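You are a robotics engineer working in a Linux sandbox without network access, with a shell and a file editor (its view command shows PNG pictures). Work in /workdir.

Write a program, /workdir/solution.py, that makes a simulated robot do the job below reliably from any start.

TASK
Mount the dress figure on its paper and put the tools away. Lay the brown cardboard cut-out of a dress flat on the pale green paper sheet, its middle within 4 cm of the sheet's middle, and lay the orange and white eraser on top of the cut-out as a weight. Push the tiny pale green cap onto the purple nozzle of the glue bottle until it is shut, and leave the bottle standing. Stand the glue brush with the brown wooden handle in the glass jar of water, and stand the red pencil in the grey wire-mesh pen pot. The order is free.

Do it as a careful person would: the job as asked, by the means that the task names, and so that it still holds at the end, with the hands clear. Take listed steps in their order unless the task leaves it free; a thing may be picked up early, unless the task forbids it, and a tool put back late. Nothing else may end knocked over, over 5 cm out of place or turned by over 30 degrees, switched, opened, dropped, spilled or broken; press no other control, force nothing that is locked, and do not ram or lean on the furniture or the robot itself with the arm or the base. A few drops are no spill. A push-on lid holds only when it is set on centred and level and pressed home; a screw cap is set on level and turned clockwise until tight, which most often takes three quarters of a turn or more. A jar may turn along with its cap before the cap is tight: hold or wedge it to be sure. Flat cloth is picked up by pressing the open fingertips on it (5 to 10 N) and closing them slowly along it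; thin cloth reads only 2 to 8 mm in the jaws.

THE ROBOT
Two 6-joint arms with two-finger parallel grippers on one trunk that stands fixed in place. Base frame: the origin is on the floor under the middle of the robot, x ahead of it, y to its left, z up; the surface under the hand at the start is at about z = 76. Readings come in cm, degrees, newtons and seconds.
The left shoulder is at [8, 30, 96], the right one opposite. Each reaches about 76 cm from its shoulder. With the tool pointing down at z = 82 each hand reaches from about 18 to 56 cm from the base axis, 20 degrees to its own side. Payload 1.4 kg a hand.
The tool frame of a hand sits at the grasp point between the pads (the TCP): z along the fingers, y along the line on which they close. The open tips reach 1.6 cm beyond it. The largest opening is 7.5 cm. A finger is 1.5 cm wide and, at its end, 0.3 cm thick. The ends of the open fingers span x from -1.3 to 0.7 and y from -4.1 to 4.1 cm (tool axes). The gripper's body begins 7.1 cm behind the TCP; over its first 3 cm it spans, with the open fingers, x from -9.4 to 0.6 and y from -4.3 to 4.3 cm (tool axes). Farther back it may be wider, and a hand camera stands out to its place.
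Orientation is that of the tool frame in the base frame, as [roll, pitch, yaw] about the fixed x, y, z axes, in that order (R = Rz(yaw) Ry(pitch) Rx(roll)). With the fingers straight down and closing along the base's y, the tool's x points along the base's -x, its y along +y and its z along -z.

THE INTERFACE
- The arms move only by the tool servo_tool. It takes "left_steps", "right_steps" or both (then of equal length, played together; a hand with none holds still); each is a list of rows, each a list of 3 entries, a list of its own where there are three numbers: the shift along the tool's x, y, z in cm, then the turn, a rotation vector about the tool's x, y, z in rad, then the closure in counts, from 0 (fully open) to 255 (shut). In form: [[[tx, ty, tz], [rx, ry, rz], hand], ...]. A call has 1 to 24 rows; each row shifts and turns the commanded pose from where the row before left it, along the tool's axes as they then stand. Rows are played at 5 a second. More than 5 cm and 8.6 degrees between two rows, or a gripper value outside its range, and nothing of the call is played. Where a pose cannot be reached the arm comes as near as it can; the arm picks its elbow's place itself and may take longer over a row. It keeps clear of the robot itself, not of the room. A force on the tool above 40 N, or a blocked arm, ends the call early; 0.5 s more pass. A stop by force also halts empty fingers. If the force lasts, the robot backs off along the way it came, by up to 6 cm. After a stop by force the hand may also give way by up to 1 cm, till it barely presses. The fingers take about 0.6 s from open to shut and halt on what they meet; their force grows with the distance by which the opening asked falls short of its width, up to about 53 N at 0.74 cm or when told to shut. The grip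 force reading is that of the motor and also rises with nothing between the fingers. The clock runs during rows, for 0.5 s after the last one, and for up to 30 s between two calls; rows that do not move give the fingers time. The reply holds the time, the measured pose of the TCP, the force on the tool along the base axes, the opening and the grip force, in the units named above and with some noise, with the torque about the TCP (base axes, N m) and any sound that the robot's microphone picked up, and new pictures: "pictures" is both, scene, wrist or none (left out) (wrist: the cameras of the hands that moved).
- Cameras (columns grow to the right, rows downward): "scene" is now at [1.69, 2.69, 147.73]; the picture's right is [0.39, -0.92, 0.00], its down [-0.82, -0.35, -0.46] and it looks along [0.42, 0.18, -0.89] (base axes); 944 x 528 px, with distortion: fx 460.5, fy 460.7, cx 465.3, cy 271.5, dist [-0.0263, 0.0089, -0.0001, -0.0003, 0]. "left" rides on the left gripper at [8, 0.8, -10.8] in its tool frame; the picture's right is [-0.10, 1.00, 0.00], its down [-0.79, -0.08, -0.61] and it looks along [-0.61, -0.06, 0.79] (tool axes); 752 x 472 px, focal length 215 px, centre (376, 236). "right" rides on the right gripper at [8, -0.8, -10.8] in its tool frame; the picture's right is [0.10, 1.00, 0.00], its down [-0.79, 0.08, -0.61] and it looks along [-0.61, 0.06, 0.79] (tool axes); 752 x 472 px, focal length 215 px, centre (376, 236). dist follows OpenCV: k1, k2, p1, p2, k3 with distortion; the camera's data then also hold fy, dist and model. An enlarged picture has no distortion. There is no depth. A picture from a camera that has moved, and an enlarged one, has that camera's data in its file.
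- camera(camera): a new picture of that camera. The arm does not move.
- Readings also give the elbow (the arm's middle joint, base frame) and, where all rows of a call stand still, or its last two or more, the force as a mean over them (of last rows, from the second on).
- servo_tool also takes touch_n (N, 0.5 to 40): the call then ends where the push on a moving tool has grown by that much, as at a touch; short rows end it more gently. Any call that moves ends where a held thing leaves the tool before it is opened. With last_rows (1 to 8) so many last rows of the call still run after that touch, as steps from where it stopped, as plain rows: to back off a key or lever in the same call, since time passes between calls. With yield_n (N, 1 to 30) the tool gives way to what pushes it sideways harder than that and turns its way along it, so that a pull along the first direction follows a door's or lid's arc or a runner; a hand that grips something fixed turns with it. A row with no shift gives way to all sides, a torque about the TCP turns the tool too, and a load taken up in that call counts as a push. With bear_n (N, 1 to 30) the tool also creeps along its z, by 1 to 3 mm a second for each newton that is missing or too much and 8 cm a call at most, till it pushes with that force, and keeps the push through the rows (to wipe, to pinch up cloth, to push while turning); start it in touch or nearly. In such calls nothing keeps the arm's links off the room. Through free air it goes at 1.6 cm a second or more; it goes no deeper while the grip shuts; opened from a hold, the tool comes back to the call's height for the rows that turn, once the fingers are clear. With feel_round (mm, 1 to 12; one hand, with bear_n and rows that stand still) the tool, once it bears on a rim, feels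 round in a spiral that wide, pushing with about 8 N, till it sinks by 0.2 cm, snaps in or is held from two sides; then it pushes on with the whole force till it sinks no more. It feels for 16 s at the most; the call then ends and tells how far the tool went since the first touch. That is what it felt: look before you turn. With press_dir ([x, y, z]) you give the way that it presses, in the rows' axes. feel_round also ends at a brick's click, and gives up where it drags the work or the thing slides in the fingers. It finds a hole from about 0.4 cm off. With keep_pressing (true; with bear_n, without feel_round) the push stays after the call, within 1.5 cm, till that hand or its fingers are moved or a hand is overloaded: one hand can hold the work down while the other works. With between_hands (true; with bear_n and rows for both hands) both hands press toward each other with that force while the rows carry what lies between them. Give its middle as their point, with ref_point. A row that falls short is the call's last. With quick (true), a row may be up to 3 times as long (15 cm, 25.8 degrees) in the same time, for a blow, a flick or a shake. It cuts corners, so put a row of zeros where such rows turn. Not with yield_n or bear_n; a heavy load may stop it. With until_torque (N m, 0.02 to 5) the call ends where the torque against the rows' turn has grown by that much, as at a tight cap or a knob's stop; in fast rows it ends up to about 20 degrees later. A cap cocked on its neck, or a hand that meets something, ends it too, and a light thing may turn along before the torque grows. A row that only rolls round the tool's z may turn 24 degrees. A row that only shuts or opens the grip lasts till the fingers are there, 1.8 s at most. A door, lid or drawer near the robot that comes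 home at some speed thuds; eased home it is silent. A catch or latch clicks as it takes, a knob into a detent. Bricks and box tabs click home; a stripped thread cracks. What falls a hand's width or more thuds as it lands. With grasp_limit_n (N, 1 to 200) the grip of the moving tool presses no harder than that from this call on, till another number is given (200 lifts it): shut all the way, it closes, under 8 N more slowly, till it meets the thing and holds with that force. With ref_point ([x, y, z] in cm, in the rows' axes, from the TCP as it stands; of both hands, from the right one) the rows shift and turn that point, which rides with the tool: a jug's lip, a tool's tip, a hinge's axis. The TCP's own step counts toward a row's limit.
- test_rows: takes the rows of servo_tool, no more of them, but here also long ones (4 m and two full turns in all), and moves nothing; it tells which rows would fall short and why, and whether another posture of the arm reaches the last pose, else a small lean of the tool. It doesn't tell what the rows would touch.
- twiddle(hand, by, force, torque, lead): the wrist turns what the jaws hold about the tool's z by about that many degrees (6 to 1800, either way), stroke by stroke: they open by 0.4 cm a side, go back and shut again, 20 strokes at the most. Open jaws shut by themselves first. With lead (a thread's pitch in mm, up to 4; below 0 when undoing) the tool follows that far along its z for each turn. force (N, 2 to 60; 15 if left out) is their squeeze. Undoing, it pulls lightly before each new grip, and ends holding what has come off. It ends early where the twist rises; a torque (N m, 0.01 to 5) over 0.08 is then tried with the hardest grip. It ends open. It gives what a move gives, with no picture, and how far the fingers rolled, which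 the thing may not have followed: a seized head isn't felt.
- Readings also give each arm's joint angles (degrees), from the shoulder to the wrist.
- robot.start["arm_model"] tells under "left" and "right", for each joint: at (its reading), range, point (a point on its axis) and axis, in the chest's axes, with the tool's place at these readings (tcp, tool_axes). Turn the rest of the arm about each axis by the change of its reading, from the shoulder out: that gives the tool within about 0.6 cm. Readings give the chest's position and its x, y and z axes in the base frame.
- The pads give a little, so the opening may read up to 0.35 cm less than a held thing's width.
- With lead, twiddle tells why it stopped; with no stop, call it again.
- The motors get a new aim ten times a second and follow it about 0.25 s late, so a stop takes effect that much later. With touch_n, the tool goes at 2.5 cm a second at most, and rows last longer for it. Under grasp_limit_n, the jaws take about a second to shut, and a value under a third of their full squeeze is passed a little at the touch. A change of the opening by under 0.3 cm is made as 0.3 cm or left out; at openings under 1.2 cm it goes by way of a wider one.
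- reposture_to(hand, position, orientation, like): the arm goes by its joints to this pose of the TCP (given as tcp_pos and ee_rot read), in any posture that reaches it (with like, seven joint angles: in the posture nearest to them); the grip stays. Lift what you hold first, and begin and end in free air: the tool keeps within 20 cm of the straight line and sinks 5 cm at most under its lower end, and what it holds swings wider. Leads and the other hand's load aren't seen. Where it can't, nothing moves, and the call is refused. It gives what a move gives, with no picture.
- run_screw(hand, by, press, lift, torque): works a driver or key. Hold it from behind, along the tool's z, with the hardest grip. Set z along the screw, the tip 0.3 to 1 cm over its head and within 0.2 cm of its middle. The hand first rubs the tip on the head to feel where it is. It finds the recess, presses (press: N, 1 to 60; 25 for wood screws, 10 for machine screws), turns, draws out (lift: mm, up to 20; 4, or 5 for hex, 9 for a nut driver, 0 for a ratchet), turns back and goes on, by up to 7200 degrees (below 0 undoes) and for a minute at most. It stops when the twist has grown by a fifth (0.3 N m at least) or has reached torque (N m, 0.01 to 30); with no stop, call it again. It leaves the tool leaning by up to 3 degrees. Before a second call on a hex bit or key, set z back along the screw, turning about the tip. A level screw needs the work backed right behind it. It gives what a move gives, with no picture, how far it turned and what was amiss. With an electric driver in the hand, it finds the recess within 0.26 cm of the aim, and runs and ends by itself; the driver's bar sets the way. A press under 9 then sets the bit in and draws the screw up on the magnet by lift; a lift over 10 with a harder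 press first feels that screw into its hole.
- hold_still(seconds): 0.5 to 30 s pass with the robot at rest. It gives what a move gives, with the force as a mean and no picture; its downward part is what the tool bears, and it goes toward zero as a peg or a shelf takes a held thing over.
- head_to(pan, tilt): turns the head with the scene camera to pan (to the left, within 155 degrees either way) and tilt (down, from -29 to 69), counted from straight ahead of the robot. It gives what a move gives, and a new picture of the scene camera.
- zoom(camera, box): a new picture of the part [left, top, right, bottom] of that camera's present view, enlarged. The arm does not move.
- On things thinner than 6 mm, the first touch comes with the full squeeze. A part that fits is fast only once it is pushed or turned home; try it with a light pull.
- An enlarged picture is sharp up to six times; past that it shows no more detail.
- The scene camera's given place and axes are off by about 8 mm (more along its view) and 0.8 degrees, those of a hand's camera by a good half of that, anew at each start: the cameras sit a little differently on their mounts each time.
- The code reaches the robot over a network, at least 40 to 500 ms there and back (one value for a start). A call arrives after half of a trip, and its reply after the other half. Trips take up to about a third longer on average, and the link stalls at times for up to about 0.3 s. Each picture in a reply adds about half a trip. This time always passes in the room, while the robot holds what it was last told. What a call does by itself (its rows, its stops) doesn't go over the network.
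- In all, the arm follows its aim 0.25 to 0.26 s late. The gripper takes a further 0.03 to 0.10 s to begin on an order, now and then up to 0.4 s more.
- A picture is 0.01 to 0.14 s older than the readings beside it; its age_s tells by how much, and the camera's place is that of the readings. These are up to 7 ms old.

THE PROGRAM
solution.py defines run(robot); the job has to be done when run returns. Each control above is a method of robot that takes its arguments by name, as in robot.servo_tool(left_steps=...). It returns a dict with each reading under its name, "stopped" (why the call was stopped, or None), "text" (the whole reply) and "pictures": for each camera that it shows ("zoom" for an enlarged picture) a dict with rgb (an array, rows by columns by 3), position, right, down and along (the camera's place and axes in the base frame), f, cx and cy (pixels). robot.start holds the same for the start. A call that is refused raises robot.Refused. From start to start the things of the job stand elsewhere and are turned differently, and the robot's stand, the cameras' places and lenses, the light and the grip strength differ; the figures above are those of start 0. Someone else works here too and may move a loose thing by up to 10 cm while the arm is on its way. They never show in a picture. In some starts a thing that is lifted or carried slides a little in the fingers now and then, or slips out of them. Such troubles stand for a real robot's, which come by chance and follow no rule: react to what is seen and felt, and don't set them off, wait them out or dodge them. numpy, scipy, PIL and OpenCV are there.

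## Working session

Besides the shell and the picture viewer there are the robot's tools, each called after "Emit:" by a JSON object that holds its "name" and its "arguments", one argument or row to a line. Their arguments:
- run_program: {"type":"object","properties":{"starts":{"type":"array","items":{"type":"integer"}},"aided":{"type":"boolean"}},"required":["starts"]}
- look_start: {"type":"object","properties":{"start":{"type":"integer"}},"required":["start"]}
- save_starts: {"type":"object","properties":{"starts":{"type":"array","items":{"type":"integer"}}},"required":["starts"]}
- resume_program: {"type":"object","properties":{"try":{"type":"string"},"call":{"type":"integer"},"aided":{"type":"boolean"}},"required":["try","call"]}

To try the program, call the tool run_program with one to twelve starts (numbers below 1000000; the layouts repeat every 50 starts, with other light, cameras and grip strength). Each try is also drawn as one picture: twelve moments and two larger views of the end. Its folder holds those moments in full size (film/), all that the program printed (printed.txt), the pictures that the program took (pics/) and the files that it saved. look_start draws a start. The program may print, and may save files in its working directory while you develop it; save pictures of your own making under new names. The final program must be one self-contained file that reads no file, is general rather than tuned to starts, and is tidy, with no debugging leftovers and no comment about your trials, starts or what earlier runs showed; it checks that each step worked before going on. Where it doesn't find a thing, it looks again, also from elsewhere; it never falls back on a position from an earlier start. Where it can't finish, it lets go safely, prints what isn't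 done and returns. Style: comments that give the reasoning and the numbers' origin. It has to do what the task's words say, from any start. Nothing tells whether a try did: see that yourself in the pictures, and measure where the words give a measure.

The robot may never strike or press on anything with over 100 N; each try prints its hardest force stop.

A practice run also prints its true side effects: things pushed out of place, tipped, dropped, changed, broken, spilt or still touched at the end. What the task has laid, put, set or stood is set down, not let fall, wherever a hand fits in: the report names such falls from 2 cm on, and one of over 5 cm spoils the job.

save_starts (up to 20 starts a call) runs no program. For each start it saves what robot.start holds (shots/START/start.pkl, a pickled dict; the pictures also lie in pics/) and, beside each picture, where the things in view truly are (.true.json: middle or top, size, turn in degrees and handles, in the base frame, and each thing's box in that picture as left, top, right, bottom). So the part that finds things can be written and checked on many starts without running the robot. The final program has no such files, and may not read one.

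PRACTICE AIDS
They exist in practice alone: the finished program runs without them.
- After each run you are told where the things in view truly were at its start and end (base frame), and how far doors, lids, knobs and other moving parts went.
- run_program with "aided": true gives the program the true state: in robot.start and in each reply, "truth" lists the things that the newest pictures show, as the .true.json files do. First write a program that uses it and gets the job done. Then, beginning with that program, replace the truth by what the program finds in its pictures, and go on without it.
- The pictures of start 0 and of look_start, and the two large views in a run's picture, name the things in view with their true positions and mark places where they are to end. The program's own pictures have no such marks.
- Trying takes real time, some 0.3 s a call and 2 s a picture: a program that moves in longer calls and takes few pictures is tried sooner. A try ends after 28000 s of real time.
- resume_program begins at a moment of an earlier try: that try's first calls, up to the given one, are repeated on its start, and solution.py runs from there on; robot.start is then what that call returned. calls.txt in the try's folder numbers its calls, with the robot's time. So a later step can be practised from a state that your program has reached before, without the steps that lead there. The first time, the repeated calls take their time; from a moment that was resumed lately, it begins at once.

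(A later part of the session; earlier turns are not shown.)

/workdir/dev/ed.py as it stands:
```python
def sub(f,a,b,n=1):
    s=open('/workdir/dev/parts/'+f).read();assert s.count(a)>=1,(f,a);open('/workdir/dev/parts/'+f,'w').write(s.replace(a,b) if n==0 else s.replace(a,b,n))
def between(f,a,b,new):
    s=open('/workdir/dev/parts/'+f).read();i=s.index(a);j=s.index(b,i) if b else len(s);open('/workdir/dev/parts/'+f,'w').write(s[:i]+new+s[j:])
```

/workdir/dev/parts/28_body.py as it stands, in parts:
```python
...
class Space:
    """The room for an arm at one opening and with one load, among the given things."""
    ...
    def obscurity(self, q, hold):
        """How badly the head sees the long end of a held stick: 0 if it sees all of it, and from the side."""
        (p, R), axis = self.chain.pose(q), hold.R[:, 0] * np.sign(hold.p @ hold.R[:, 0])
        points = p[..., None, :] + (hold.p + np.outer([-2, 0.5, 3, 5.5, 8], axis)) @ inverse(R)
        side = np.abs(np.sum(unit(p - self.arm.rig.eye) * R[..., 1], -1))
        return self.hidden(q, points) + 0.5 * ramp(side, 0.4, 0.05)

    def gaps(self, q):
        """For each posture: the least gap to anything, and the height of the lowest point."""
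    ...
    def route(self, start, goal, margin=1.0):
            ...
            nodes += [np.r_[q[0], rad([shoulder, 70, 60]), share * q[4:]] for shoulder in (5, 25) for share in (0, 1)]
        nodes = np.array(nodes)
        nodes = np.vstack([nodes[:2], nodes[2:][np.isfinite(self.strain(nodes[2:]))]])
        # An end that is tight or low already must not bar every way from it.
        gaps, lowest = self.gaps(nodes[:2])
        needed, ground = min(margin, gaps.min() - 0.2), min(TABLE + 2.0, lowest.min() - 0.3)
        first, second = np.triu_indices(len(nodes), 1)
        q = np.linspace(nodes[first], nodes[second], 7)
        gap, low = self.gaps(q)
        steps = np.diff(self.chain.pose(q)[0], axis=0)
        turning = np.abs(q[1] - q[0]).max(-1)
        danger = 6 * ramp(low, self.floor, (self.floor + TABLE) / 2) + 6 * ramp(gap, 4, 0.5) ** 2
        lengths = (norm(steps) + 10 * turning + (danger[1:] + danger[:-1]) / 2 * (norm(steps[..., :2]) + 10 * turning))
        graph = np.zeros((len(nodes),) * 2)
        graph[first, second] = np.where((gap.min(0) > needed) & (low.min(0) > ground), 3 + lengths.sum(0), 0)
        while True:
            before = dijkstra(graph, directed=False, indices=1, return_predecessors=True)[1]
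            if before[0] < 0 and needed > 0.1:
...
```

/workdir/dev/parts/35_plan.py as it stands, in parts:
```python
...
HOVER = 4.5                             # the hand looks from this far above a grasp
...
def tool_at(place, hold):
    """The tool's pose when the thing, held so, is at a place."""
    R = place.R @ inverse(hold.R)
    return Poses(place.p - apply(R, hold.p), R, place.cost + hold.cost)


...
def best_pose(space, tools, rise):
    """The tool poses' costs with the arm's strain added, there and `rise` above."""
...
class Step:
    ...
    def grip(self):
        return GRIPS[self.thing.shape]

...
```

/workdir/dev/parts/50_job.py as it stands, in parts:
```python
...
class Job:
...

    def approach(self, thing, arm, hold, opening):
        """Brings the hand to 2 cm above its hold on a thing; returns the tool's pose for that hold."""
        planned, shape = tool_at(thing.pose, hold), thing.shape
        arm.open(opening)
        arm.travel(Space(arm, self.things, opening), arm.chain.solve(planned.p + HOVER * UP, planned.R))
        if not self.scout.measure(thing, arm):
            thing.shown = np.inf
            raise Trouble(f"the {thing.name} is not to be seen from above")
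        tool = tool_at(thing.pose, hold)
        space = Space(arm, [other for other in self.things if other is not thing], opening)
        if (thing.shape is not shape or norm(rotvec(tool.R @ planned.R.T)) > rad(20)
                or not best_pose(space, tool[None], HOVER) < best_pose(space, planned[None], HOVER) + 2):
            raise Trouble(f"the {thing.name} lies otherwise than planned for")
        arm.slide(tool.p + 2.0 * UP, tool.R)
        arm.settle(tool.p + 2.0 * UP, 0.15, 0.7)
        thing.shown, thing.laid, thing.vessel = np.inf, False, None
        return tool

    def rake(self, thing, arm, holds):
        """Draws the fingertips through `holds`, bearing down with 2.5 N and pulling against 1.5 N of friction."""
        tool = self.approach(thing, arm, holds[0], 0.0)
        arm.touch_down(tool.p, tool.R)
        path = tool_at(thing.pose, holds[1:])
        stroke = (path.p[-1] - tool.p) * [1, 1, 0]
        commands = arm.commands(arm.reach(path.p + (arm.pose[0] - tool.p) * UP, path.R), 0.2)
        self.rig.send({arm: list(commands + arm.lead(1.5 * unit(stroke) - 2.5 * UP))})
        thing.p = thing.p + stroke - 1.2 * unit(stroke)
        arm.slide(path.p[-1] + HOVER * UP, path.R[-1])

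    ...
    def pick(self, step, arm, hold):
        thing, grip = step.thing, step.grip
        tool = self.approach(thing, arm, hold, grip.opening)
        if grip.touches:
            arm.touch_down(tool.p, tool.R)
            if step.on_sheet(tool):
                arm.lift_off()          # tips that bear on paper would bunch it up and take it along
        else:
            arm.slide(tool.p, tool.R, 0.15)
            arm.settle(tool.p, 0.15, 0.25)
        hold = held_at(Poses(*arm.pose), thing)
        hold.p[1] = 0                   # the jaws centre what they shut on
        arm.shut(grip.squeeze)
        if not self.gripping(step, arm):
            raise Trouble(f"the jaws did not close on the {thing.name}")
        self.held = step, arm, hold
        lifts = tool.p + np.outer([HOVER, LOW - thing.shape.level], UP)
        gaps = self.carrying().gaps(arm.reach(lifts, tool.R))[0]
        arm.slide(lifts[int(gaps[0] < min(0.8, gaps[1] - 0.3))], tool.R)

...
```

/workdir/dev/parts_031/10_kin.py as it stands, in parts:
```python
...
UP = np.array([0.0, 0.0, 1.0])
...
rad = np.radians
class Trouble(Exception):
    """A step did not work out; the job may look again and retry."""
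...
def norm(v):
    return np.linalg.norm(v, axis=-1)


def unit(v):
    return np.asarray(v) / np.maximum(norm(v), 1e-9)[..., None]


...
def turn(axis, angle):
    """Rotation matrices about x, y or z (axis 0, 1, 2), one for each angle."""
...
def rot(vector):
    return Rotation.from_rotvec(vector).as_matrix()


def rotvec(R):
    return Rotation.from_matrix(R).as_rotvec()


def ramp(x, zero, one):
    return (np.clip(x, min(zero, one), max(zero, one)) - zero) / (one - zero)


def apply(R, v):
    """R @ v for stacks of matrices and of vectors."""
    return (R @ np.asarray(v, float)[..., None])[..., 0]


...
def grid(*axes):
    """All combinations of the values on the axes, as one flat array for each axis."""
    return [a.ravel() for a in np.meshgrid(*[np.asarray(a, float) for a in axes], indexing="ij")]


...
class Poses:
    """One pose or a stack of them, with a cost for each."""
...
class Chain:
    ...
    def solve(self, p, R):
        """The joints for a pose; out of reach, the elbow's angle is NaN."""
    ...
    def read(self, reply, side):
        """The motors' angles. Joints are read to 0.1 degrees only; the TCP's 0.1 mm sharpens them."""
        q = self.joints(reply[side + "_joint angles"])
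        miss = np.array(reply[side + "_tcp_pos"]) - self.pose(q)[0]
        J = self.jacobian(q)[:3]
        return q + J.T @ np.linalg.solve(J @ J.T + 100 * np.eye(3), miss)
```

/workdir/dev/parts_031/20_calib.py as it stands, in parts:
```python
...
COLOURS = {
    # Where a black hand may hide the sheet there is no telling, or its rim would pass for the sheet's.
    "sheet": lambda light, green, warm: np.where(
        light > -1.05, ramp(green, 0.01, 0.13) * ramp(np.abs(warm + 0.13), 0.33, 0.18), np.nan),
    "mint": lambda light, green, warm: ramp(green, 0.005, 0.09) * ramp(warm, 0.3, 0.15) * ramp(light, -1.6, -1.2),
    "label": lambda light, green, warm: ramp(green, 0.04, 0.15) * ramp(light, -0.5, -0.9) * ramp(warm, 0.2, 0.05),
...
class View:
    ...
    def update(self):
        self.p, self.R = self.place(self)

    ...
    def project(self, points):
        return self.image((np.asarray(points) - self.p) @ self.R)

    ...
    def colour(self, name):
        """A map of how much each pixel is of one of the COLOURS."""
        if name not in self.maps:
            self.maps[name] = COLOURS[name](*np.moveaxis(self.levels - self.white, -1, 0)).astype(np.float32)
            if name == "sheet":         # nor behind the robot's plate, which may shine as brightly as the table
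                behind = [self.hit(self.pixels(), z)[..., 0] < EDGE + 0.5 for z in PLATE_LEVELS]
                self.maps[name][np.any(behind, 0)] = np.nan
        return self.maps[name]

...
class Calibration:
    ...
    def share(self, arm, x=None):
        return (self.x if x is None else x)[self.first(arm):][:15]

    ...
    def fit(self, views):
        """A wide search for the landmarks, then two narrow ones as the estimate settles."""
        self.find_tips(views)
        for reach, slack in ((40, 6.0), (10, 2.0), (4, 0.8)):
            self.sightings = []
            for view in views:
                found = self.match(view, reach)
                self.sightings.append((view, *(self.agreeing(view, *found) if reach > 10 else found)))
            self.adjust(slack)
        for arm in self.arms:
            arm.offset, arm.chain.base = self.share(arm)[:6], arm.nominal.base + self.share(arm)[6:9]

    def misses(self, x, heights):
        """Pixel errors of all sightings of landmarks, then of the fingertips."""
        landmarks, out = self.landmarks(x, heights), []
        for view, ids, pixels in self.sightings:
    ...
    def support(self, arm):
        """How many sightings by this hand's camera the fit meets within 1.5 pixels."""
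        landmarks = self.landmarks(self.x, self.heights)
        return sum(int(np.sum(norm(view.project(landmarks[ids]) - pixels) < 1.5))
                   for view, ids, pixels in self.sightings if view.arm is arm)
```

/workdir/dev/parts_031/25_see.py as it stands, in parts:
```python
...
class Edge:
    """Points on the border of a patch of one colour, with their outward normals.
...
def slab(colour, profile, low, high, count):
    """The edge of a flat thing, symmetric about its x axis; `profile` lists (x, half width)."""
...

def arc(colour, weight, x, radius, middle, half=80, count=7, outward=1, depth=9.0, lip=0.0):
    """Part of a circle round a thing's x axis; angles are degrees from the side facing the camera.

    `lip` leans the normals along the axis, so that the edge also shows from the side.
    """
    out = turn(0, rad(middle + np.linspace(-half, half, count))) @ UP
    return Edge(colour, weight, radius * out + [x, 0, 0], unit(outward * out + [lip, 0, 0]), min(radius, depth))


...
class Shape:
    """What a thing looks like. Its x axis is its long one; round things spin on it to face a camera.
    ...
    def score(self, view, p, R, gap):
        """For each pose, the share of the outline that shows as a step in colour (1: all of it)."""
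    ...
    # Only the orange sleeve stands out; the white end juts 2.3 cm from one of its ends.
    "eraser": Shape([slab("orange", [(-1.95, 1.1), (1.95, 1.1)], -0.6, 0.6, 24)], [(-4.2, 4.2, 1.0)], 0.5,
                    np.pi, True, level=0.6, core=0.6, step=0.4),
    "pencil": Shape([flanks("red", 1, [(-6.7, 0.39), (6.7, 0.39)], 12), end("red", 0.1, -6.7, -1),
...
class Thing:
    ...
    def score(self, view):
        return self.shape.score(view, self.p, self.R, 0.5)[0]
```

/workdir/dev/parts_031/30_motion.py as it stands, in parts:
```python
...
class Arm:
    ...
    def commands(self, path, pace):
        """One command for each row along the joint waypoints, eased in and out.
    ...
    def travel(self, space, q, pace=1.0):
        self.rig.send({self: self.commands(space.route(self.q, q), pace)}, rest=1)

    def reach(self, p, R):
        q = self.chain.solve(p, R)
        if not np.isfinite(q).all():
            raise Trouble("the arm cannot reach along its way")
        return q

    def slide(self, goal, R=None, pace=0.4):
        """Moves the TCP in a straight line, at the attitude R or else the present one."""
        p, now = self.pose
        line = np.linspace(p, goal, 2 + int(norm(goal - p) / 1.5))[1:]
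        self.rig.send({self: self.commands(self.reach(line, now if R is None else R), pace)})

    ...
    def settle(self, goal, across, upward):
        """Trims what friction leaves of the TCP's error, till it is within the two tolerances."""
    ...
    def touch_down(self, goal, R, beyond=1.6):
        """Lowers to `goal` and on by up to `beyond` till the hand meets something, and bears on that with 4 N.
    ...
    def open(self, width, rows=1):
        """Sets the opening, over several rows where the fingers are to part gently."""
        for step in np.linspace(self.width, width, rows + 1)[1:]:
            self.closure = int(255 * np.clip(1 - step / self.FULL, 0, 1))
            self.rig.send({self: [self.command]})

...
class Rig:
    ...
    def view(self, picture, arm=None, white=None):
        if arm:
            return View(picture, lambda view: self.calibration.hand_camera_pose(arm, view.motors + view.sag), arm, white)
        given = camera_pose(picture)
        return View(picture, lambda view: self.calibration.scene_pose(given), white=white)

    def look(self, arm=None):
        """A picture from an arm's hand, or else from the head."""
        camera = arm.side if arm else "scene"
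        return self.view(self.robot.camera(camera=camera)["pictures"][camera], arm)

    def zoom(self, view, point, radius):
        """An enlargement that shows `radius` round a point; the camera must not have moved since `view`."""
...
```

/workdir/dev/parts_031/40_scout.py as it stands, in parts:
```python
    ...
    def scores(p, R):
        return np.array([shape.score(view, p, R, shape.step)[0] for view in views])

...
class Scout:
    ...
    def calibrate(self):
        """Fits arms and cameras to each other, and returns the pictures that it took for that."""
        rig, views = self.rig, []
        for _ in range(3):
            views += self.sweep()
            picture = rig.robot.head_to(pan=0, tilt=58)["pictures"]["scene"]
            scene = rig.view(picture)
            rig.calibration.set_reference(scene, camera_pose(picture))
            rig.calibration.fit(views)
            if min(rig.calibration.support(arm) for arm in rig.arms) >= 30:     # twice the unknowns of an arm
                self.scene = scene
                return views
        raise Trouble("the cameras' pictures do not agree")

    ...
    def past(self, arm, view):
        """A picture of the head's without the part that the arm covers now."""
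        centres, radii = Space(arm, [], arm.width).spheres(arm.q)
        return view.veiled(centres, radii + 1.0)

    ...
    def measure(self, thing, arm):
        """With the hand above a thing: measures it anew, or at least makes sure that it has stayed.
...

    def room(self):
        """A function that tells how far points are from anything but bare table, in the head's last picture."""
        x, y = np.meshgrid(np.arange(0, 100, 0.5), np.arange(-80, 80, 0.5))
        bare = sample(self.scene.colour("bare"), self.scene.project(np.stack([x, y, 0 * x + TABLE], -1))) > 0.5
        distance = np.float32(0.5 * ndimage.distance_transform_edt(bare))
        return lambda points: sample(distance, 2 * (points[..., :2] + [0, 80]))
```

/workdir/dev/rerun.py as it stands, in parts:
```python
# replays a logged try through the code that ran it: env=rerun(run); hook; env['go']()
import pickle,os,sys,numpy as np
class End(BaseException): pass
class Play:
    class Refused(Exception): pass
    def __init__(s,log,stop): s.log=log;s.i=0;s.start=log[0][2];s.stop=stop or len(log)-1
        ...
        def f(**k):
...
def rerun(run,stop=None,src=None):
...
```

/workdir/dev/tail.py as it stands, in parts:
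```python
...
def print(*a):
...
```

View /tmp/z.png

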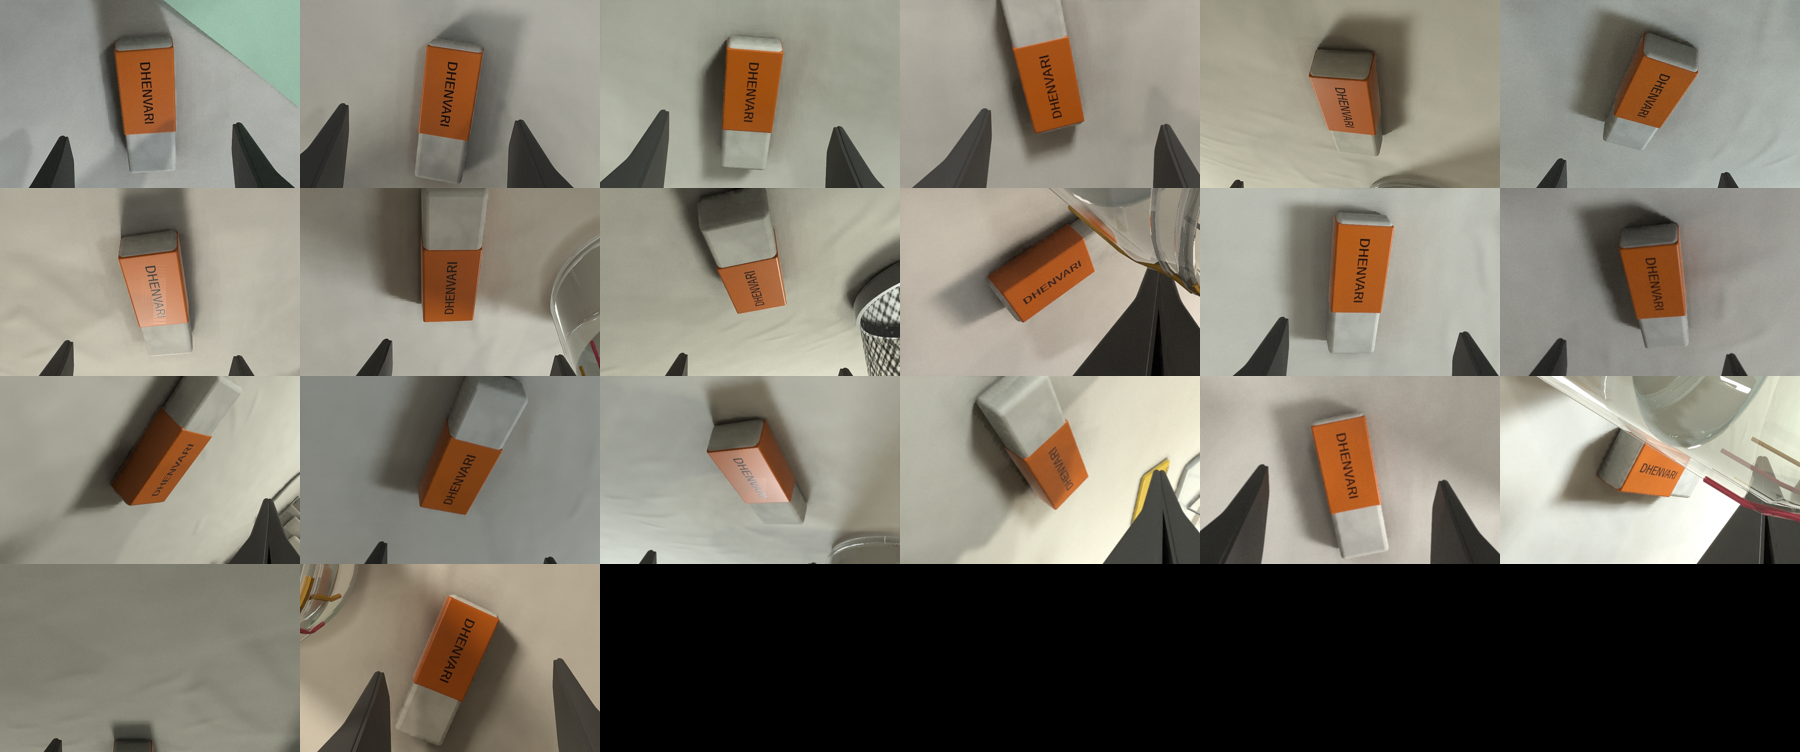

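```bash
cd /workdir; cat > /tmp/e.py <<'E'
exec(open('/workdir/dev/ed.py').read())
sub('25_see.py','''def arc(colour''','''def sleeve(colour, x, y, z):
    """The edges of a block's sleeve, by its half sizes. Its ends are open, so only their top edges show."""
    along, side = grid(np.linspace(-x, x, 17)[1::2], [-1, 1])
    across, way = grid(np.linspace(-y, y, 9)[1::2], [-1, 1])
    return [Edge(colour, 2, np.column_stack([along, y * side, 0 * side - z]), np.outer(side, [0, 1, 0]), y / 2, 2 * z),
            Edge(colour, 1, np.column_stack([x * way, across, 0 * way + z]), np.outer(way, [1, 0, 0]), y / 2)]


def arc(colour''')
sub('25_see.py','''Shape([slab("orange", [(-1.95, 1.1), (1.95, 1.1)], -0.6, 0.6, 24)], [(-4.2, 4.2, 1.0)], 0.5,
                    np.pi, True, level=0.6, core=0.6, step=0.4),''','''Shape(sleeve("orange", 1.9, 1.1, 0.6), [(-4.2, 4.2, 1.0)], 0.5, np.pi, True,
                    level=0.6, core=0.6, step=0.4),''')
E
python3 /tmp/e.py
cat > /tmp/c.py <<'E'
exec(open('/workdir/dev/rerun.py').read())
import glob,builtins
N={};exec(''.join(open(f).read() for f in sorted(glob.glob('/workdir/dev/parts/*.py'))),N)
for run in sys.argv[1:]:
    E=rerun(run);E['print']=lambda *a:None;bf=E['best_fit'];rob=E['rob'];last=max(int(l.split()[0]) for l in open(f'/workdir/runs/{run}/debug.txt') if 'spot eraser' in l);rob.stop=last+1
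    def hook(shape,views,guesses,l):
        r=bf(shape,views,guesses,l)
        if shape is E['SHAPES']['eraser']:
            n=N['best_fit'](N['SHAPES']['eraser'],views,guesses,l)
            t=next(t for _,_,x in rob.log[rob.i::-1] for t in x.get('truth',[]) if t['name']=='eraser');a=N['heading'](np.radians(t['yaw']));c=np.array(t['centre'])-1.15*a;A=np.array([a,np.cross([0,0,1],a)])
            ye=lambda R:(np.degrees(np.arctan2(R[1,0],R[0,0]))-t['yaw']+90)%180-90
            print(run[9:],rob.i,'hand' if views[0].arm else len(views),*(f'| {x[0]:.2f}/{x[1]:.2f} {A@(x[2]-c)} {ye(x[3]):.0f}' for x in(r,n)),flush=True)
        return r
    E['best_fit']=hook;E['go']()
E
(python3 /tmp/c.py 032_start388 032_start446 032_start448 032_start419 032_start386 > /tmp/c1.txt &  python3 /tmp/c.py 032_start404 032_start408 032_start433 032_start387 031_start349 031_start343 > /tmp/c2.txt; wait); cat /tmp/c1.txt /tmp/c2.txt
```

```text
388 21 11 | 0.90/0.82 [ 0.8 -0.4] 1 | 0.94/0.89 [ 0.78 -0.39] 1
388 50 hand | 0.97/0.87 [ 0.75 -1.73] 1 | 0.98/0.64 [ 0.92 -1.9 ] 2
388 60 hand | 0.86/0.72 [ 1.63 -0.96] 1 | 0.98/0.89 [ 1.52 -0.96] 1
388 70 hand | 0.70/0.58 [ 1.93 -1.21] 3 | 0.72/0.70 [ 0.81 -1.24] 2
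388 80 hand | 0.86/0.73 [ 1.59 -0.97] 2 | 0.99/0.90 [ 1.48 -0.98] 2
388 91 1 | 0.84/0.68 [ 0.45 -0.77] -1 | 0.89/0.70 [ 0.72 -0.83] 0
388 96 hand | 1.00/0.83 [ 0.82 -0.92] 1 | 1.00/1.00 [ 0.82 -0.92] 1
388 104 hand | 0.86/0.78 [ 0.41 -1.14] 1 | 0.99/0.97 [ 0.38 -1.15] -0
388 131 1 | 0.91/0.78 [-0.14  0.59] -0 | 0.94/0.76 [0.01 0.57] -1
446 21 11 | 0.86/0.72 [-0.04 -0.4 ] 2 | 0.94/0.83 [-0.01 -0.42] 0
446 48 hand | 0.00/0.00 [-9.28  1.66] 3 | 0.00/0.00 [-9.28  1.66] 3
446 52 1 | 0.86/0.69 [ 0.11 -0.38] 0 | 0.90/0.70 [ 0.17 -0.42] 2
446 57 hand | 0.83/0.75 [0.58 0.  ] 1 | 0.96/0.92 [0.58 0.  ] 0
446 67 hand | 0.99/0.98 [ 0.29 -0.39] 0 | 0.99/0.98 [ 0.31 -0.38] -0
446 76 1 | 0.87/0.68 [-0.17 -0.45] 5 | 0.90/0.67 [ 0.11 -0.45] 4
446 81 hand | 0.82/0.82 [ 0.32 -0.28] 0 | 0.98/0.98 [ 0.37 -0.27] 0
446 90 1 | 0.90/0.72 [-0.24 -0.12] 1 | 0.94/0.74 [ 0.06 -0.11] -3
446 95 hand | 1.00/0.79 [-0.24 -0.3 ] -1 | 1.00/1.00 [-0.03 -0.29] 0
446 117 1 | 0.94/0.85 [0.58 0.29] -2 | 0.98/0.81 [0.64 0.32] -5
448 21 11 | 0.87/0.72 [ 0.45 -0.12] -1 | 0.94/0.86 [ 0.5  -0.12] -0
448 51 hand | 1.00/0.99 [0.03 0.  ] 0 | 1.00/0.99 [0.08 0.  ] -0
448 59 hand | 0.86/0.75 [ 0.25 -0.47] 0 | 0.97/0.92 [ 0.18 -0.47] 0
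448 88 1 | 0.84/0.66 [-0.15 -0.01] 2 | 0.91/0.75 [-0.63 -0.11] 4
419 21 11 | 0.97/0.92 [-0.58  0.18] -0 | 0.97/0.94 [-0.55  0.17] 1
419 48 hand | 0.82/0.71 [-1.15 -0.27] 1 | 0.96/0.94 [-1.12 -0.25] 0
419 62 1 | 0.77/0.52 [-0.61  0.15] 1 | 0.83/0.62 [-0.43 -0.04] -0
419 66 hand | 0.87/0.79 [-0.84 -0.04] 0 | 1.00/0.96 [-0.85 -0.07] -0
419 89 1 | 0.91/0.74 [-0.11  0.66] 3 | 0.94/0.80 [0.21 0.65] -2
386 21 11 | 0.91/0.68 [0.27 0.36] 1 | 0.95/0.88 [-0.25  0.27] -1
386 51 hand | 0.99/0.79 [-0.23  0.76] 2 | 1.00/0.96 [-0.18  0.75] -0
386 73 1 | 0.93/0.78 [0.23 0.14] 2 | 0.95/0.82 [0.42 0.13] 2
404 21 11 | 0.91/0.72 [0.95 0.79] 0 | 0.96/0.87 [0.98 0.78] 1
404 53 hand | 0.87/0.79 [0.59 0.26] 1 | 1.00/0.99 [0.55 0.27] 0
404 80 1 | 0.89/0.73 [-0.   -1.18] -1 | 0.92/0.78 [ 0.08 -1.28] -4
408 21 11 | 0.94/0.78 [-0.32 -1.03] -0 | 0.94/0.85 [-0.19 -1.12] 2Traceback (most recent call last):
  File "/tmp/c.py", line 14, in <module>
    E['best_fit']=hook;E['go']()
                       ~~~~~~~^^
  File "<string>", line 17, in go
  File "sol", line 1831, in do
  File "sol", line 1821, in let_go
  File "sol", line 979, in open
  File "sol", line 1020, in send
  File "sol", line 1004, in call
  File "<string>", line 10, in f
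AssertionError: (35, 'servo_tool', 'camera')
```

```bash
cd /workdir; cat runs/032_start408/printed.txt; grep -v "^21 " runs/032_start408/debug.txt | cut -c1-200 | head -20; sed -n 28,40p runs/032_start408/calls.txt; grep -v "^21 " runs/032_start427/debug.txt | cut -c1-230 | grep -A40 "plan StandIn pencil" | head -40
```

```text
Done: all five steps are checked.
25    spot cut-out hand True 0.93/0.89 [ 62.19 -13.7   76.  ] ([60.9, -13.5, 76.2], -35.0, 0)
25   measure cut-out True
35    spot cut-out 1 True 0.82/0.72 [ 53.93 -12.33  76.  ] ([52.9, -12.1, 76.2], -35.0, 0)
35  plan MountFigure cut-out 0.2 right
39    spot cut-out hand True 0.92/0.88 [ 54.  -12.4  76. ] ([52.9, -12.1, 76.2], -35.0, 0)
39   measure cut-out True
44 lifted cut-out r tilt0 w1.22 bel [ 53.82 -12.49  80.1 ] true ([52.8, -12.1, 80.2], -36.0, 1) tgt (array([35.  , -7.25, 76.  ]), ([34.0, -7.0, 76.2], None, None))
46    remains sheet 1.0
46   measure sheet True
46 over cut-out r tilt0 w1.22 bel [34.91 -7.35 79.89] true ([34.0, -7.4, 80.1], -90.0, 0) tgt (array([35.  , -7.25, 76.  ]), ([34.0, -7.0, 76.2], None, None))
51   lift_off [28.99 -7.56 77.75]
52    remains sheet 0.98
58    spot cut-out 1 True 0.91/0.82 [34.92 -7.89 76.05] ([33.8, -7.5, 76.3], -90.0, 1)
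58  plan WeighDown eraser 4.3 right
63    spot eraser hand True 0.78/0.73 [63.72 -0.83 76.6 ] ([62.5, 0.1, 76.6], 88.0, 0)
63   measure eraser True
67 lifted eraser r tilt40 w2.23 bel [63.42 -1.06 80.3 ] true ([62.7, 0.1, 80.3], 62.0, 2) tgt (array([34.92, -7.89, 76.05]), ([33.8, -7.5, 76.3], -90.0, 1))
71    spot cut-out hand True 0.94/0.89 [35.   -7.74 76.05] ([33.8, -7.5, 76.3], -90.0, 1)
71   measure cut-out True
71 over eraser r tilt41 w2.22 bel [33.9  -7.99 80.94] true ([34.0, -8.2, 81.1], -25.0, 3) tgt (array([35.  , -7.74, 76.05]), ([33.8, -7.5, 76.3], -90.0, 1))
28 60.1 s servo_tool
29 61.5 s servo_tool
30 65.0 s servo_tool
31 68.4 s servo_tool
32 70.2 s servo_tool
33 74.3 s servo_tool
34 78.1 s servo_tool
35 78.1 s camera
36 79.5 s servo_tool
37 82.9 s servo_tool
38 85.8 s servo_tool
39 85.9 s camera
40 87.3 s servo_tool
122  plan StandIn pencil 1.2 right
126    spot pencil hand True 0.99/0.96 [ 53.56 -15.03  76.4 ] ([53.1, -14.5, 76.4], -27.0, 0)
126   measure pencil True
131 lifted pencil r tilt20 w0.6 bel [ 53.42 -15.2   80.3 ] true ([53.0, -14.6, 80.2], -27.0, 3) tgt (array([ 45.82, -23.33,  76.  ]), ([46.1, -22.9, 80.9], -128.0, 0))
135   SLID pencil [ 4.4   0.   -0.57] [ 0. 39.  0.] ([46.4, -21.5, 97.5], -98.0, 75)
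139    remains pot 1.0
139   measure pot True
139 over pencil r tilt22 w0.55 bel [ 45.82 -22.58  97.32] true ([45.6, -25.6, 95.5], -100.0, 47) tgt (array([ 45.82, -23.33,  76.  ]), ([46.1, -22.9, 80.9], -128.0, 0))
145   lift_off [ 45.9  -23.33  88.35]
146    remains pot 1.0
153    spot pencil 1 False 0.15/0.13 [ 44.77 -23.96  84.79] ([45.8, -26.5, 86.1], -100.0, 9)
171    spot pencil 11 False 0.33/0.30 [ 45.67 -26.38  84.7 ] ([45.8, -26.5, 86.1], -100.0, 9)
171    spot pencil 11 False 0.33/0.30 [ 45.67 -26.38  84.7 ] ([45.8, -26.5, 86.1], -100.0, 9)
189    spot pencil 11 False 0.32/0.28 [ 46.14 -25.    84.19] ([45.8, -26.5, 86.1], -100.0, 9)
189    spot pencil 11 False 0.32/0.28 [ 46.14 -25.    84.19] ([45.8, -26.5, 86.1], -100.0, 9)
189  plan StandIn brush inf None
189  plan SetAside brush 0.3 left
193    spot brush hand True 0.99/0.89 [45.56  6.03 76.6 ] ([45.4, 6.5, 76.6], -63.0, 1)
193   measure brush True
200 lifted brush l tilt0 w0.62 bel [45.46  6.12 80.33] true ([45.3, 6.5, 80.2], -62.0, 4) tgt None
201   make_way [ 37.84  -3.21 115.61]
207 over brush l tilt1 w0.62 bel [41.77 -3.85 80.52] true ([41.7, -3.3, 80.2], -60.0, 5) tgt None
212   lift_off [39.02  0.44 78.23]
219    spot brush 1 True 0.92/0.81 [41.56 -3.66 76.6 ] ([41.6, -3.4, 76.5], -59.0, 9)
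237    spot pencil 11 False 0.32/0.29 [ 45.9  -24.58  84.7 ] ([45.8, -26.5, 86.1], -100.0, 9)
237    spot pencil 11 False 0.32/0.29 [ 45.9  -24.58  84.7 ] ([45.8, -26.5, 86.1], -100.0, 9)
255    spot pencil 11 False 0.32/0.30 [ 45.8  -26.23  84.7 ] ([45.8, -26.5, 86.1], -100.0, 9)
255    spot pencil 11 False 0.32/0.30 [ 45.8  -26.23  84.7 ] ([45.8, -26.5, 86.1], -100.0, 9)
255  plan StandIn brush 0.3 right
259    spot brush hand True 0.92/0.82 [41.41 -3.88 76.6 ] ([41.6, -3.4, 76.5], -59.0, 9)
259   measure brush True
265 lifted brush r tilt20 w0.61 bel [41.41 -4.28 80.58] true ([41.5, -3.5, 80.4], -59.0, 9) tgt (array([ 46.1, -39. ,  76. ]), ([46.5, -38.7, 80.4], -38.0, 0))
270    remains jar 0.92
270   measure jar True
270 over brush r tilt52 w0.61 bel [ 47.05 -37.81  96.38] true ([47.6, -37.2, 96.6], -130.0, 77) tgt (array([ 46.1, -39. ,  76. ]), ([46.5, -38.7, 80.4], -38.0, 0))
278   lift_off [ 47.1  -37.22  90.82]
279    remains jar 0.97
286    spot brush 1 True 0.70/0.59 [ 47.33 -37.14  85.04] ([47.8, -37.1, 84.4], -140.0, 59)
304    spot pencil 11 False 0.33/0.30 [ 46.04 -25.76  84.61] ([45.8, -26.5, 86.1], -100.0, 9)
304    spot pencil 11 False 0.33/0.30 [ 46.04 -25.76  84.61] ([45.8, -26.5, 86.1], -100.0, 9)
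```

```bash
cd /workdir; cat > /tmp/d.py <<'E'
exec(open('/workdir/dev/rerun.py').read())
import cv2
E=rerun('032_start427',147);rob=E['rob'];S=E['Scout'];old=S.slid;globals().update({k:E[k] for k in 'grid rad UP Poses apply turn norm Space'.split()});out=[]
def slid(self,thing,arm,hold):
    ob=Space(arm, [], arm.width).obscurity(arm.q, hold);print(rob.i,thing.name,'obsc',ob)
    if not thing.shape.stick or ob>self.DIM: return None
    views = self.rig.look(arm), self.past(arm, self.rig.look())
    pivot, shift = grid(rad(np.arange(-45, 46, 1.5)), np.arange(-4, 4.1, 0.5))
    axis, pads = hold.R[:, 0], 0.8 * UP
    holds = Poses(pads + apply(turn(1, pivot), hold.p - pads + np.outer(shift, axis)), turn(1, pivot) @ hold.R)
    p, R = arm.pose
    sc=[thing.shape.score(view, p + apply(R, holds.p), R @ holds.R, 0.4) for view in views];scores=sum(sc)
    near = norm(holds.p + 9 * holds.R[..., 0] - hold.p - 9 * axis) < 1.0
    k=scores.argmax();j=np.flatnonzero(near)[scores[near].argmax()];print(' best',np.degrees(pivot[k]),shift[k],[s[k] for s in sc],'near',[s[j] for s in sc])
    row=[]
    for v in views:
        im=v.rgb.copy();im[np.isnan(v.levels[...,0])]//=2
        for i,c in((k,(0,255,0)),(j,(0,0,255))):
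            P=p+R@holds.p[i]+np.outer(np.linspace(-6.7,6.7,8),(R@holds.R[i])[:,0])
            for x in v.project(P): cv2.circle(im,tuple(int(a) for a in x),1,c,-1)
        c=v.project(p+R@hold.p).astype(int);im=np.pad(im,((200,200),(200,200),(0,0)))[c[1]+90:c[1]+310,c[0]+90:c[0]+310];row.append(cv2.resize(im,(660,660)))
    out.append(np.hstack(row))
    return holds[k] if scores.max() > scores[near].max() + 0.12 else None
S.slid=slid;E['go']();cv2.imwrite('/tmp/z.png',np.vstack(out)[...,::-1])
E
python3 /tmp/d.py
```

```text
38 cut-out obsc 0.8015678764606179
62 cut-out obsc 0.021970944302239857
70 cut-out obsc 0.042727270846443385
87 eraser obsc 0.40634081758038887
94 eraser obsc 0.4216943114565164
109 cap obsc 1.5
133 pencil obsc 0.2
 best 39.0 3.5 [np.float32(0.9037525), np.float32(0.0)] near [np.float32(0.573495), np.float32(0.14401767)]
136 pencil obsc 0.4
 best -1.5000000000000002 1.0 [np.float32(0.8790148), np.float32(0.0)] near [np.float32(0.8719181), np.float32(0.0)]
146 pencil obsc 0.4
```

View /tmp/z.png

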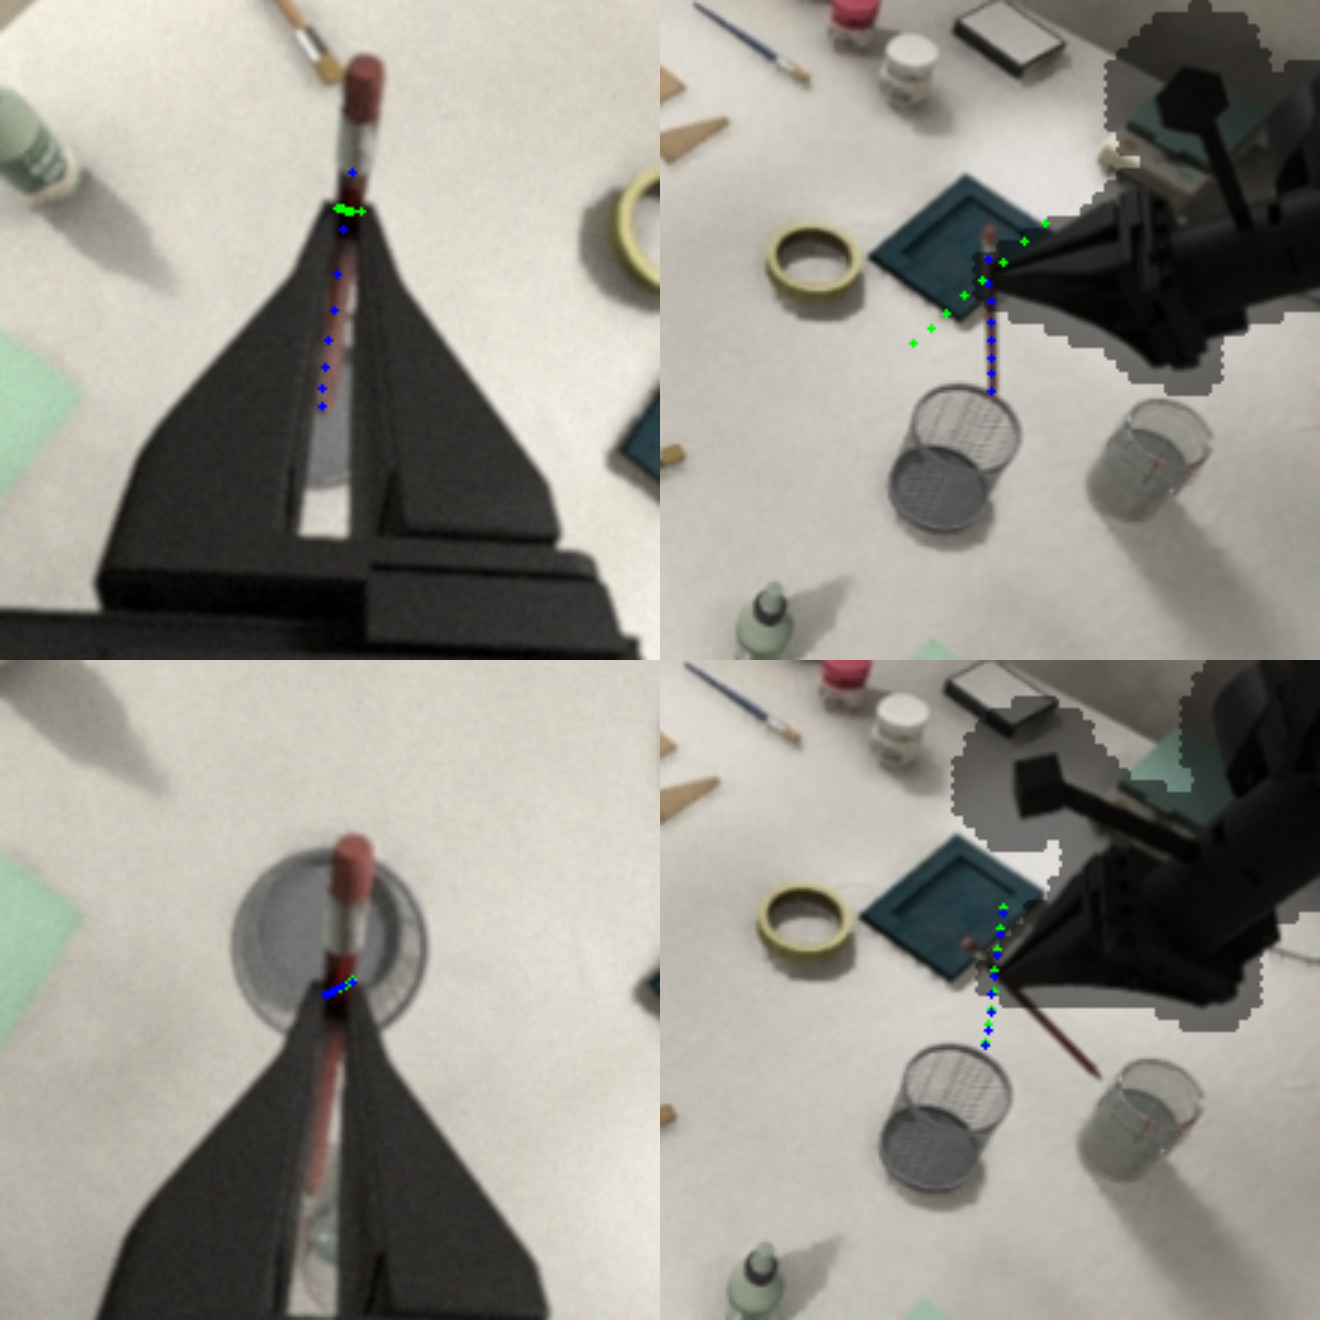

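```bash
cd /workdir; grep -h -c SLID runs/0*/debug.txt | sort | uniq -c; grep SLID runs/0*/debug.txt | cut -c1-170; ls runs/*/log.pkl | wc -l; du -sh runs; df -h /workdir | tail -1; ls -d runs/02[2-9]* runs/03* | xargs -n1 basename | tr '\n' ' '
```

```text
     77 0
     11 1
      2 2
runs/022_start27/debug.txt:210   SLID pencil [ 4.32 -0.01 -0.6 ] [-0. 36.  0.]
runs/022_start27/debug.txt:335   SLID brush [2.36 0.   3.98] [-0. 45.  0.]
runs/023_start304/debug.txt:186   SLID brush [-2.74 -0.01  1.21] [-0.   1.5  0. ] ([41.9, 6.5, 97.1], -120.0, 78)
runs/023_start306/debug.txt:193   SLID pencil [-0.27  0.    1.7 ] [ -0. -18.  -0.] ([55.0, 8.5, 95.6], -77.0, 88)
runs/023_start315/debug.txt:169   SLID brush [0.34 0.   0.63] [-0. -6. -0.] ([67.1, -1.8, 95.9], -143.0, 84)
runs/025_start314/debug.txt:179   SLID pencil [-1.23 -0.    2.14] [ -0. -21.  -0.] ([55.7, 18.6, 84.8], 130.0, 89)
runs/025_start314/debug.txt:183   SLID pencil [-0.16  0.   -0.74] [0. 6. 0.] ([55.7, 18.5, 96.8], 132.0, 89)
runs/025_start329/debug.txt:178   SLID brush [ 0.72 -0.    1.42] [ 0.  16.5 -0. ] ([34.0, -25.5, 96.2], 125.0, 96)
runs/026_start334/debug.txt:185   SLID brush [-0.28 -0.    0.59] [-0.   4.5  0. ] ([40.8, -8.5, 98.8], 74.0, 103)
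runs/026_start335/debug.txt:109   SLID pencil [-2.14 -0.02  2.4 ] [ 0.  9. -0.] ([56.2, 6.6, 96.5], -134.0, 72)
runs/031_start340/debug.txt:114   SLID pencil [-1.37  0.   -0.54] [-0.   4.5  0. ] ([46.6, 19.3, 97.7], 100.0, 73)
runs/031_start347/debug.txt:120   SLID pencil [ 2.61  0.02 -1.48] [0. 0. 0.] ([49.4, 14.8, 84.9], 102.0, 80)
runs/032_start404/debug.txt:117   SLID pencil [ 0.38 -0.    0.69] [-0.  -7.5 -0. ] ([54.7, 15.2, 96.9], 100.0, 80)
runs/032_start427/debug.txt:135   SLID pencil [ 4.4   0.   -0.57] [ 0. 39.  0.] ([46.4, -21.5, 97.5], -98.0, 75)
runs/032_start448/debug.txt:191   SLID brush [-0.46  0.    1.13] [ -0.  -13.5  -0. ] ([59.3, 2.3, 96.2], -119.0, 90)
106
9.9G	runs
/dev/vda        252G   13G   70G  15% /
022_start27 022_start29 023_start301 023_start304 023_start306 023_start307 023_start310 023_start311 023_start312 023_start315 024_start302 024_start303 024_start305 024_start309 024_start313 025_start314 025_start316 025_start317 025_start318 025_start320 025_start321 025_start322 025_start323 025_start327 025_start329 026_start324 026_start325 026_start326 026_start328 026_start331 026_start332 026_start334 026_start335 026_start368 026_start379 027_start368 028_start368 029_start331 030_start302 030_start305 030_start331 030_start336 030_start337 030_start338 031_start339 031_start340 031_start341 031_start343 031_start344 031_start345 031_start347 031_start348 031_start349 031_start368 032_start386 032_start387 032_start388 032_start404 032_start408 032_start419 032_start427 032_start429 032_start433 032_start442 032_start446 032_start448 
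```

```bash
cd /workdir; cat > /tmp/e.py <<'E'
exec(open('/workdir/dev/ed.py').read())
sub('20_calib.py','''        """A map of how much each pixel is of one of the COLOURS."""
        if name not in self.maps:
''','''        """A map of how much each pixel is of one of the COLOURS. Three are kept: no thing has more."""
        if name not in self.maps:
            self.maps = dict(list(self.maps.items())[-2:])
''')
sub('20_calib.py','''        """A wide search for the landmarks, then two narrow ones as the estimate settles."""
''','''        """A wide search for the landmarks, then two narrow ones as the estimate settles.

        Returns how many sightings bear out the fit of the less certain arm.
        """
''')
sub('20_calib.py','''arm.nominal.base + self.share(arm)[6:9]

''','''arm.nominal.base + self.share(arm)[6:9]
        support, self.sightings, self.tips = min(map(self.support, self.arms)), [], []
        return support

''')
sub('40_scout.py','''            rig.calibration.fit(views)
            if min(rig.calibration.support(arm) for arm in rig.arms) >= 30:     # twice the unknowns of an arm
''','''            if rig.calibration.fit(views) >= 30:        # twice the unknowns of an arm
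''')
sub('28_body.py','''        gap, low = self.gaps(q)
        steps''','''        gap, low = np.stack([self.gaps(stage) for stage in q], 1)       # stage by stage, to spare memory
        steps''')
between('40_scout.py','''        views = self.rig.look(arm), self.past(arm, self.rig.look())
''','''    def room(self)''','''        p, R = arm.pose
        # Without enlargement a shaded stick is too thin to show its colour.
        views = self.rig.look(arm), self.past(arm, self.rig.zoom(self.scene, p + R @ hold.p, 12))
        pivot, shift = grid(rad(np.arange(-45, 46, 1.5)), np.arange(-4, 4.1, 0.5))
        axis, pads = hold.R[:, 0], 0.8 * UP
        holds = Poses(pads + apply(turn(1, pivot), hold.p - pads + np.outer(shift, axis)), turn(1, pivot) @ hold.R)
        places = Poses(p + apply(R, holds.p), R @ holds.R)
        # A stick that points at a camera would fit any spot of its colour.
        hand, head = (thing.shape.score(view, places.p, places.R, 0.4)
                      * ramp(norm(np.cross(unit(places.p - view.p), places.R[..., 0])), 0.1, 0.4) for view in views)
        scores = head + 0.5 * hand
        best, near = scores.argmax(), norm(holds.p + 9 * holds.R[..., 0] - hold.p - 9 * axis) < 1.0
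        return holds[best] if head[best] > 0.25 and scores[best] > scores[near].max() + 0.1 else None

''')
between('50_job.py','''    def approach(self''','''        commands = arm.commands(arm.reach(path.p''','''    def approach(self, thing, arm, hold, opening, leeway):
        """Brings the hand to 2 cm above its hold on a thing; returns the thing's pose that the hand goes by.

        That is the pose as measured from above or, where the arm is at the end of its room,
        one that is up to `leeway` nearer to the pose planned for.
        """
        planned, shape = thing.pose, thing.shape
        tool = tool_at(planned, hold)
        arm.open(opening)
        arm.travel(Space(arm, self.things, opening), arm.chain.solve(tool.p + HOVER * UP, tool.R))
        if not self.scout.measure(thing, arm):
            thing.shown = np.inf
            raise Trouble(f"the {thing.name} is not to be seen from above")
        shares, turned = np.linspace(0, 1, 9)[:, None], rotvec(planned.R @ thing.R.T)
        places = Poses(thing.p + shares * (planned.p - thing.p), rot(shares * turned) @ thing.R)
        tools = tool_at(places, hold)
        costs = best_pose(Space(arm, [other for other in self.things if other is not thing], opening), tools, HOVER)
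        off = norm(tools.p - tools.p[0]) / leeway
        best = np.argmin(np.where(off <= 1, costs + 3 * off, np.inf))
        if thing.shape is not shape or norm(turned) > rad(20) or not costs[best] < costs[-1] + 3:
            raise Trouble(f"the {thing.name} lies otherwise than planned for")
        arm.slide(tools.p[best] + 2.0 * UP, tools.R[best])
        arm.settle(tools.p[best] + 2.0 * UP, 0.15, 0.7)
        thing.shown, thing.laid, thing.vessel = np.inf, False, None
        return places[best]

    def rake(self, thing, arm, holds):
        """Draws the fingertips through `holds`, bearing down with 2.5 N and pulling against 1.5 N of friction."""
        path = tool_at(self.approach(thing, arm, holds[0], 0.0, 1.0), holds)
        tool, path = path[0], path[1:]
        arm.touch_down(tool.p, tool.R)
        stroke = (path.p[-1] - tool.p) * [1, 1, 0]
''')
sub('50_job.py','''        tool = self.approach(thing, arm, hold, grip.opening)
''','''        tool = tool_at(self.approach(thing, arm, hold, grip.opening, 0.5), hold)
''')
E
python3 /tmp/e.py; sed -n 20,62p dev/parts/50_job.py; grep -n "support\|sightings" dev/*.py | head
```

```text
        # The sticks come last, as they make the vessels taller.
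        self.steps = [self.mounting, self.weighing, CapBottle(cap, bottle, things),
                      StandIn(pencil, pot, things), StandIn(brush, jar, things)]
        self.held = None                # (step, arm, hold) while a thing is in a hand

    def approach(self, thing, arm, hold, opening, leeway):
        """Brings the hand to 2 cm above its hold on a thing; returns the thing's pose that the hand goes by.

        That is the pose as measured from above or, where the arm is at the end of its room,
        one that is up to `leeway` nearer to the pose planned for.
        """
        planned, shape = thing.pose, thing.shape
        tool = tool_at(planned, hold)
        arm.open(opening)
        arm.travel(Space(arm, self.things, opening), arm.chain.solve(tool.p + HOVER * UP, tool.R))
        if not self.scout.measure(thing, arm):
            thing.shown = np.inf
            raise Trouble(f"the {thing.name} is not to be seen from above")
        shares, turned = np.linspace(0, 1, 9)[:, None], rotvec(planned.R @ thing.R.T)
        places = Poses(thing.p + shares * (planned.p - thing.p), rot(shares * turned) @ thing.R)
        tools = tool_at(places, hold)
        costs = best_pose(Space(arm, [other for other in self.things if other is not thing], opening), tools, HOVER)
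        off = norm(tools.p - tools.p[0]) / leeway
        best = np.argmin(np.where(off <= 1, costs + 3 * off, np.inf))
        if thing.shape is not shape or norm(turned) > rad(20) or not costs[best] < costs[-1] + 3:
            raise Trouble(f"the {thing.name} lies otherwise than planned for")
        arm.slide(tools.p[best] + 2.0 * UP, tools.R[best])
        arm.settle(tools.p[best] + 2.0 * UP, 0.15, 0.7)
        thing.shown, thing.laid, thing.vessel = np.inf, False, None
        return places[best]

    def rake(self, thing, arm, holds):
        """Draws the fingertips through `holds`, bearing down with 2.5 N and pulling against 1.5 N of friction."""
        path = tool_at(self.approach(thing, arm, holds[0], 0.0, 1.0), holds)
        tool, path = path[0], path[1:]
        arm.touch_down(tool.p, tool.R)
        stroke = (path.p[-1] - tool.p) * [1, 1, 0]
        commands = arm.commands(arm.reach(path.p + (arm.pose[0] - tool.p) * UP, path.R), 0.2)
        self.rig.send({arm: list(commands + arm.lead(1.5 * unit(stroke) - 2.5 * UP))})
        thing.p = thing.p + stroke - 1.2 * unit(stroke)
        arm.slide(path.p[-1] + HOVER * UP, path.R[-1])

    def gripping(self, step, arm):
dev/ident.py:25:    vi=np.concatenate([np.full(len(x[1]),k) for k,x in enumerate(c.sightings)]);li=np.concatenate([x[1] for x in c.sightings]);px=np.vstack([x[2] for x in c.sightings])
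dev/old_calib.py:94:        self.reference, self.sightings, self.tips = None, [], []
dev/old_calib.py:171:            self.sightings = []
dev/old_calib.py:174:                self.sightings.append((view, *(self.agreeing(view, *found) if reach > 10 else found)))
dev/old_calib.py:178:        self.sightings.append((view, *self.match(view, 5)))
dev/old_calib.py:182:        """Pixel errors of all sightings of landmarks, then of the fingertips."""
dev/old_calib.py:185:            own = [s for s in self.sightings if s[0].arm is arm]
dev/old_calib.py:198:        ids = np.concatenate([s[1] for arm in self.arms for s in self.sightings if s[0].arm is arm])
dev/old_calib.py:217:        for view, _, _ in self.sightings:
dev/old_calib.py:220:    def support(self, arm):
```

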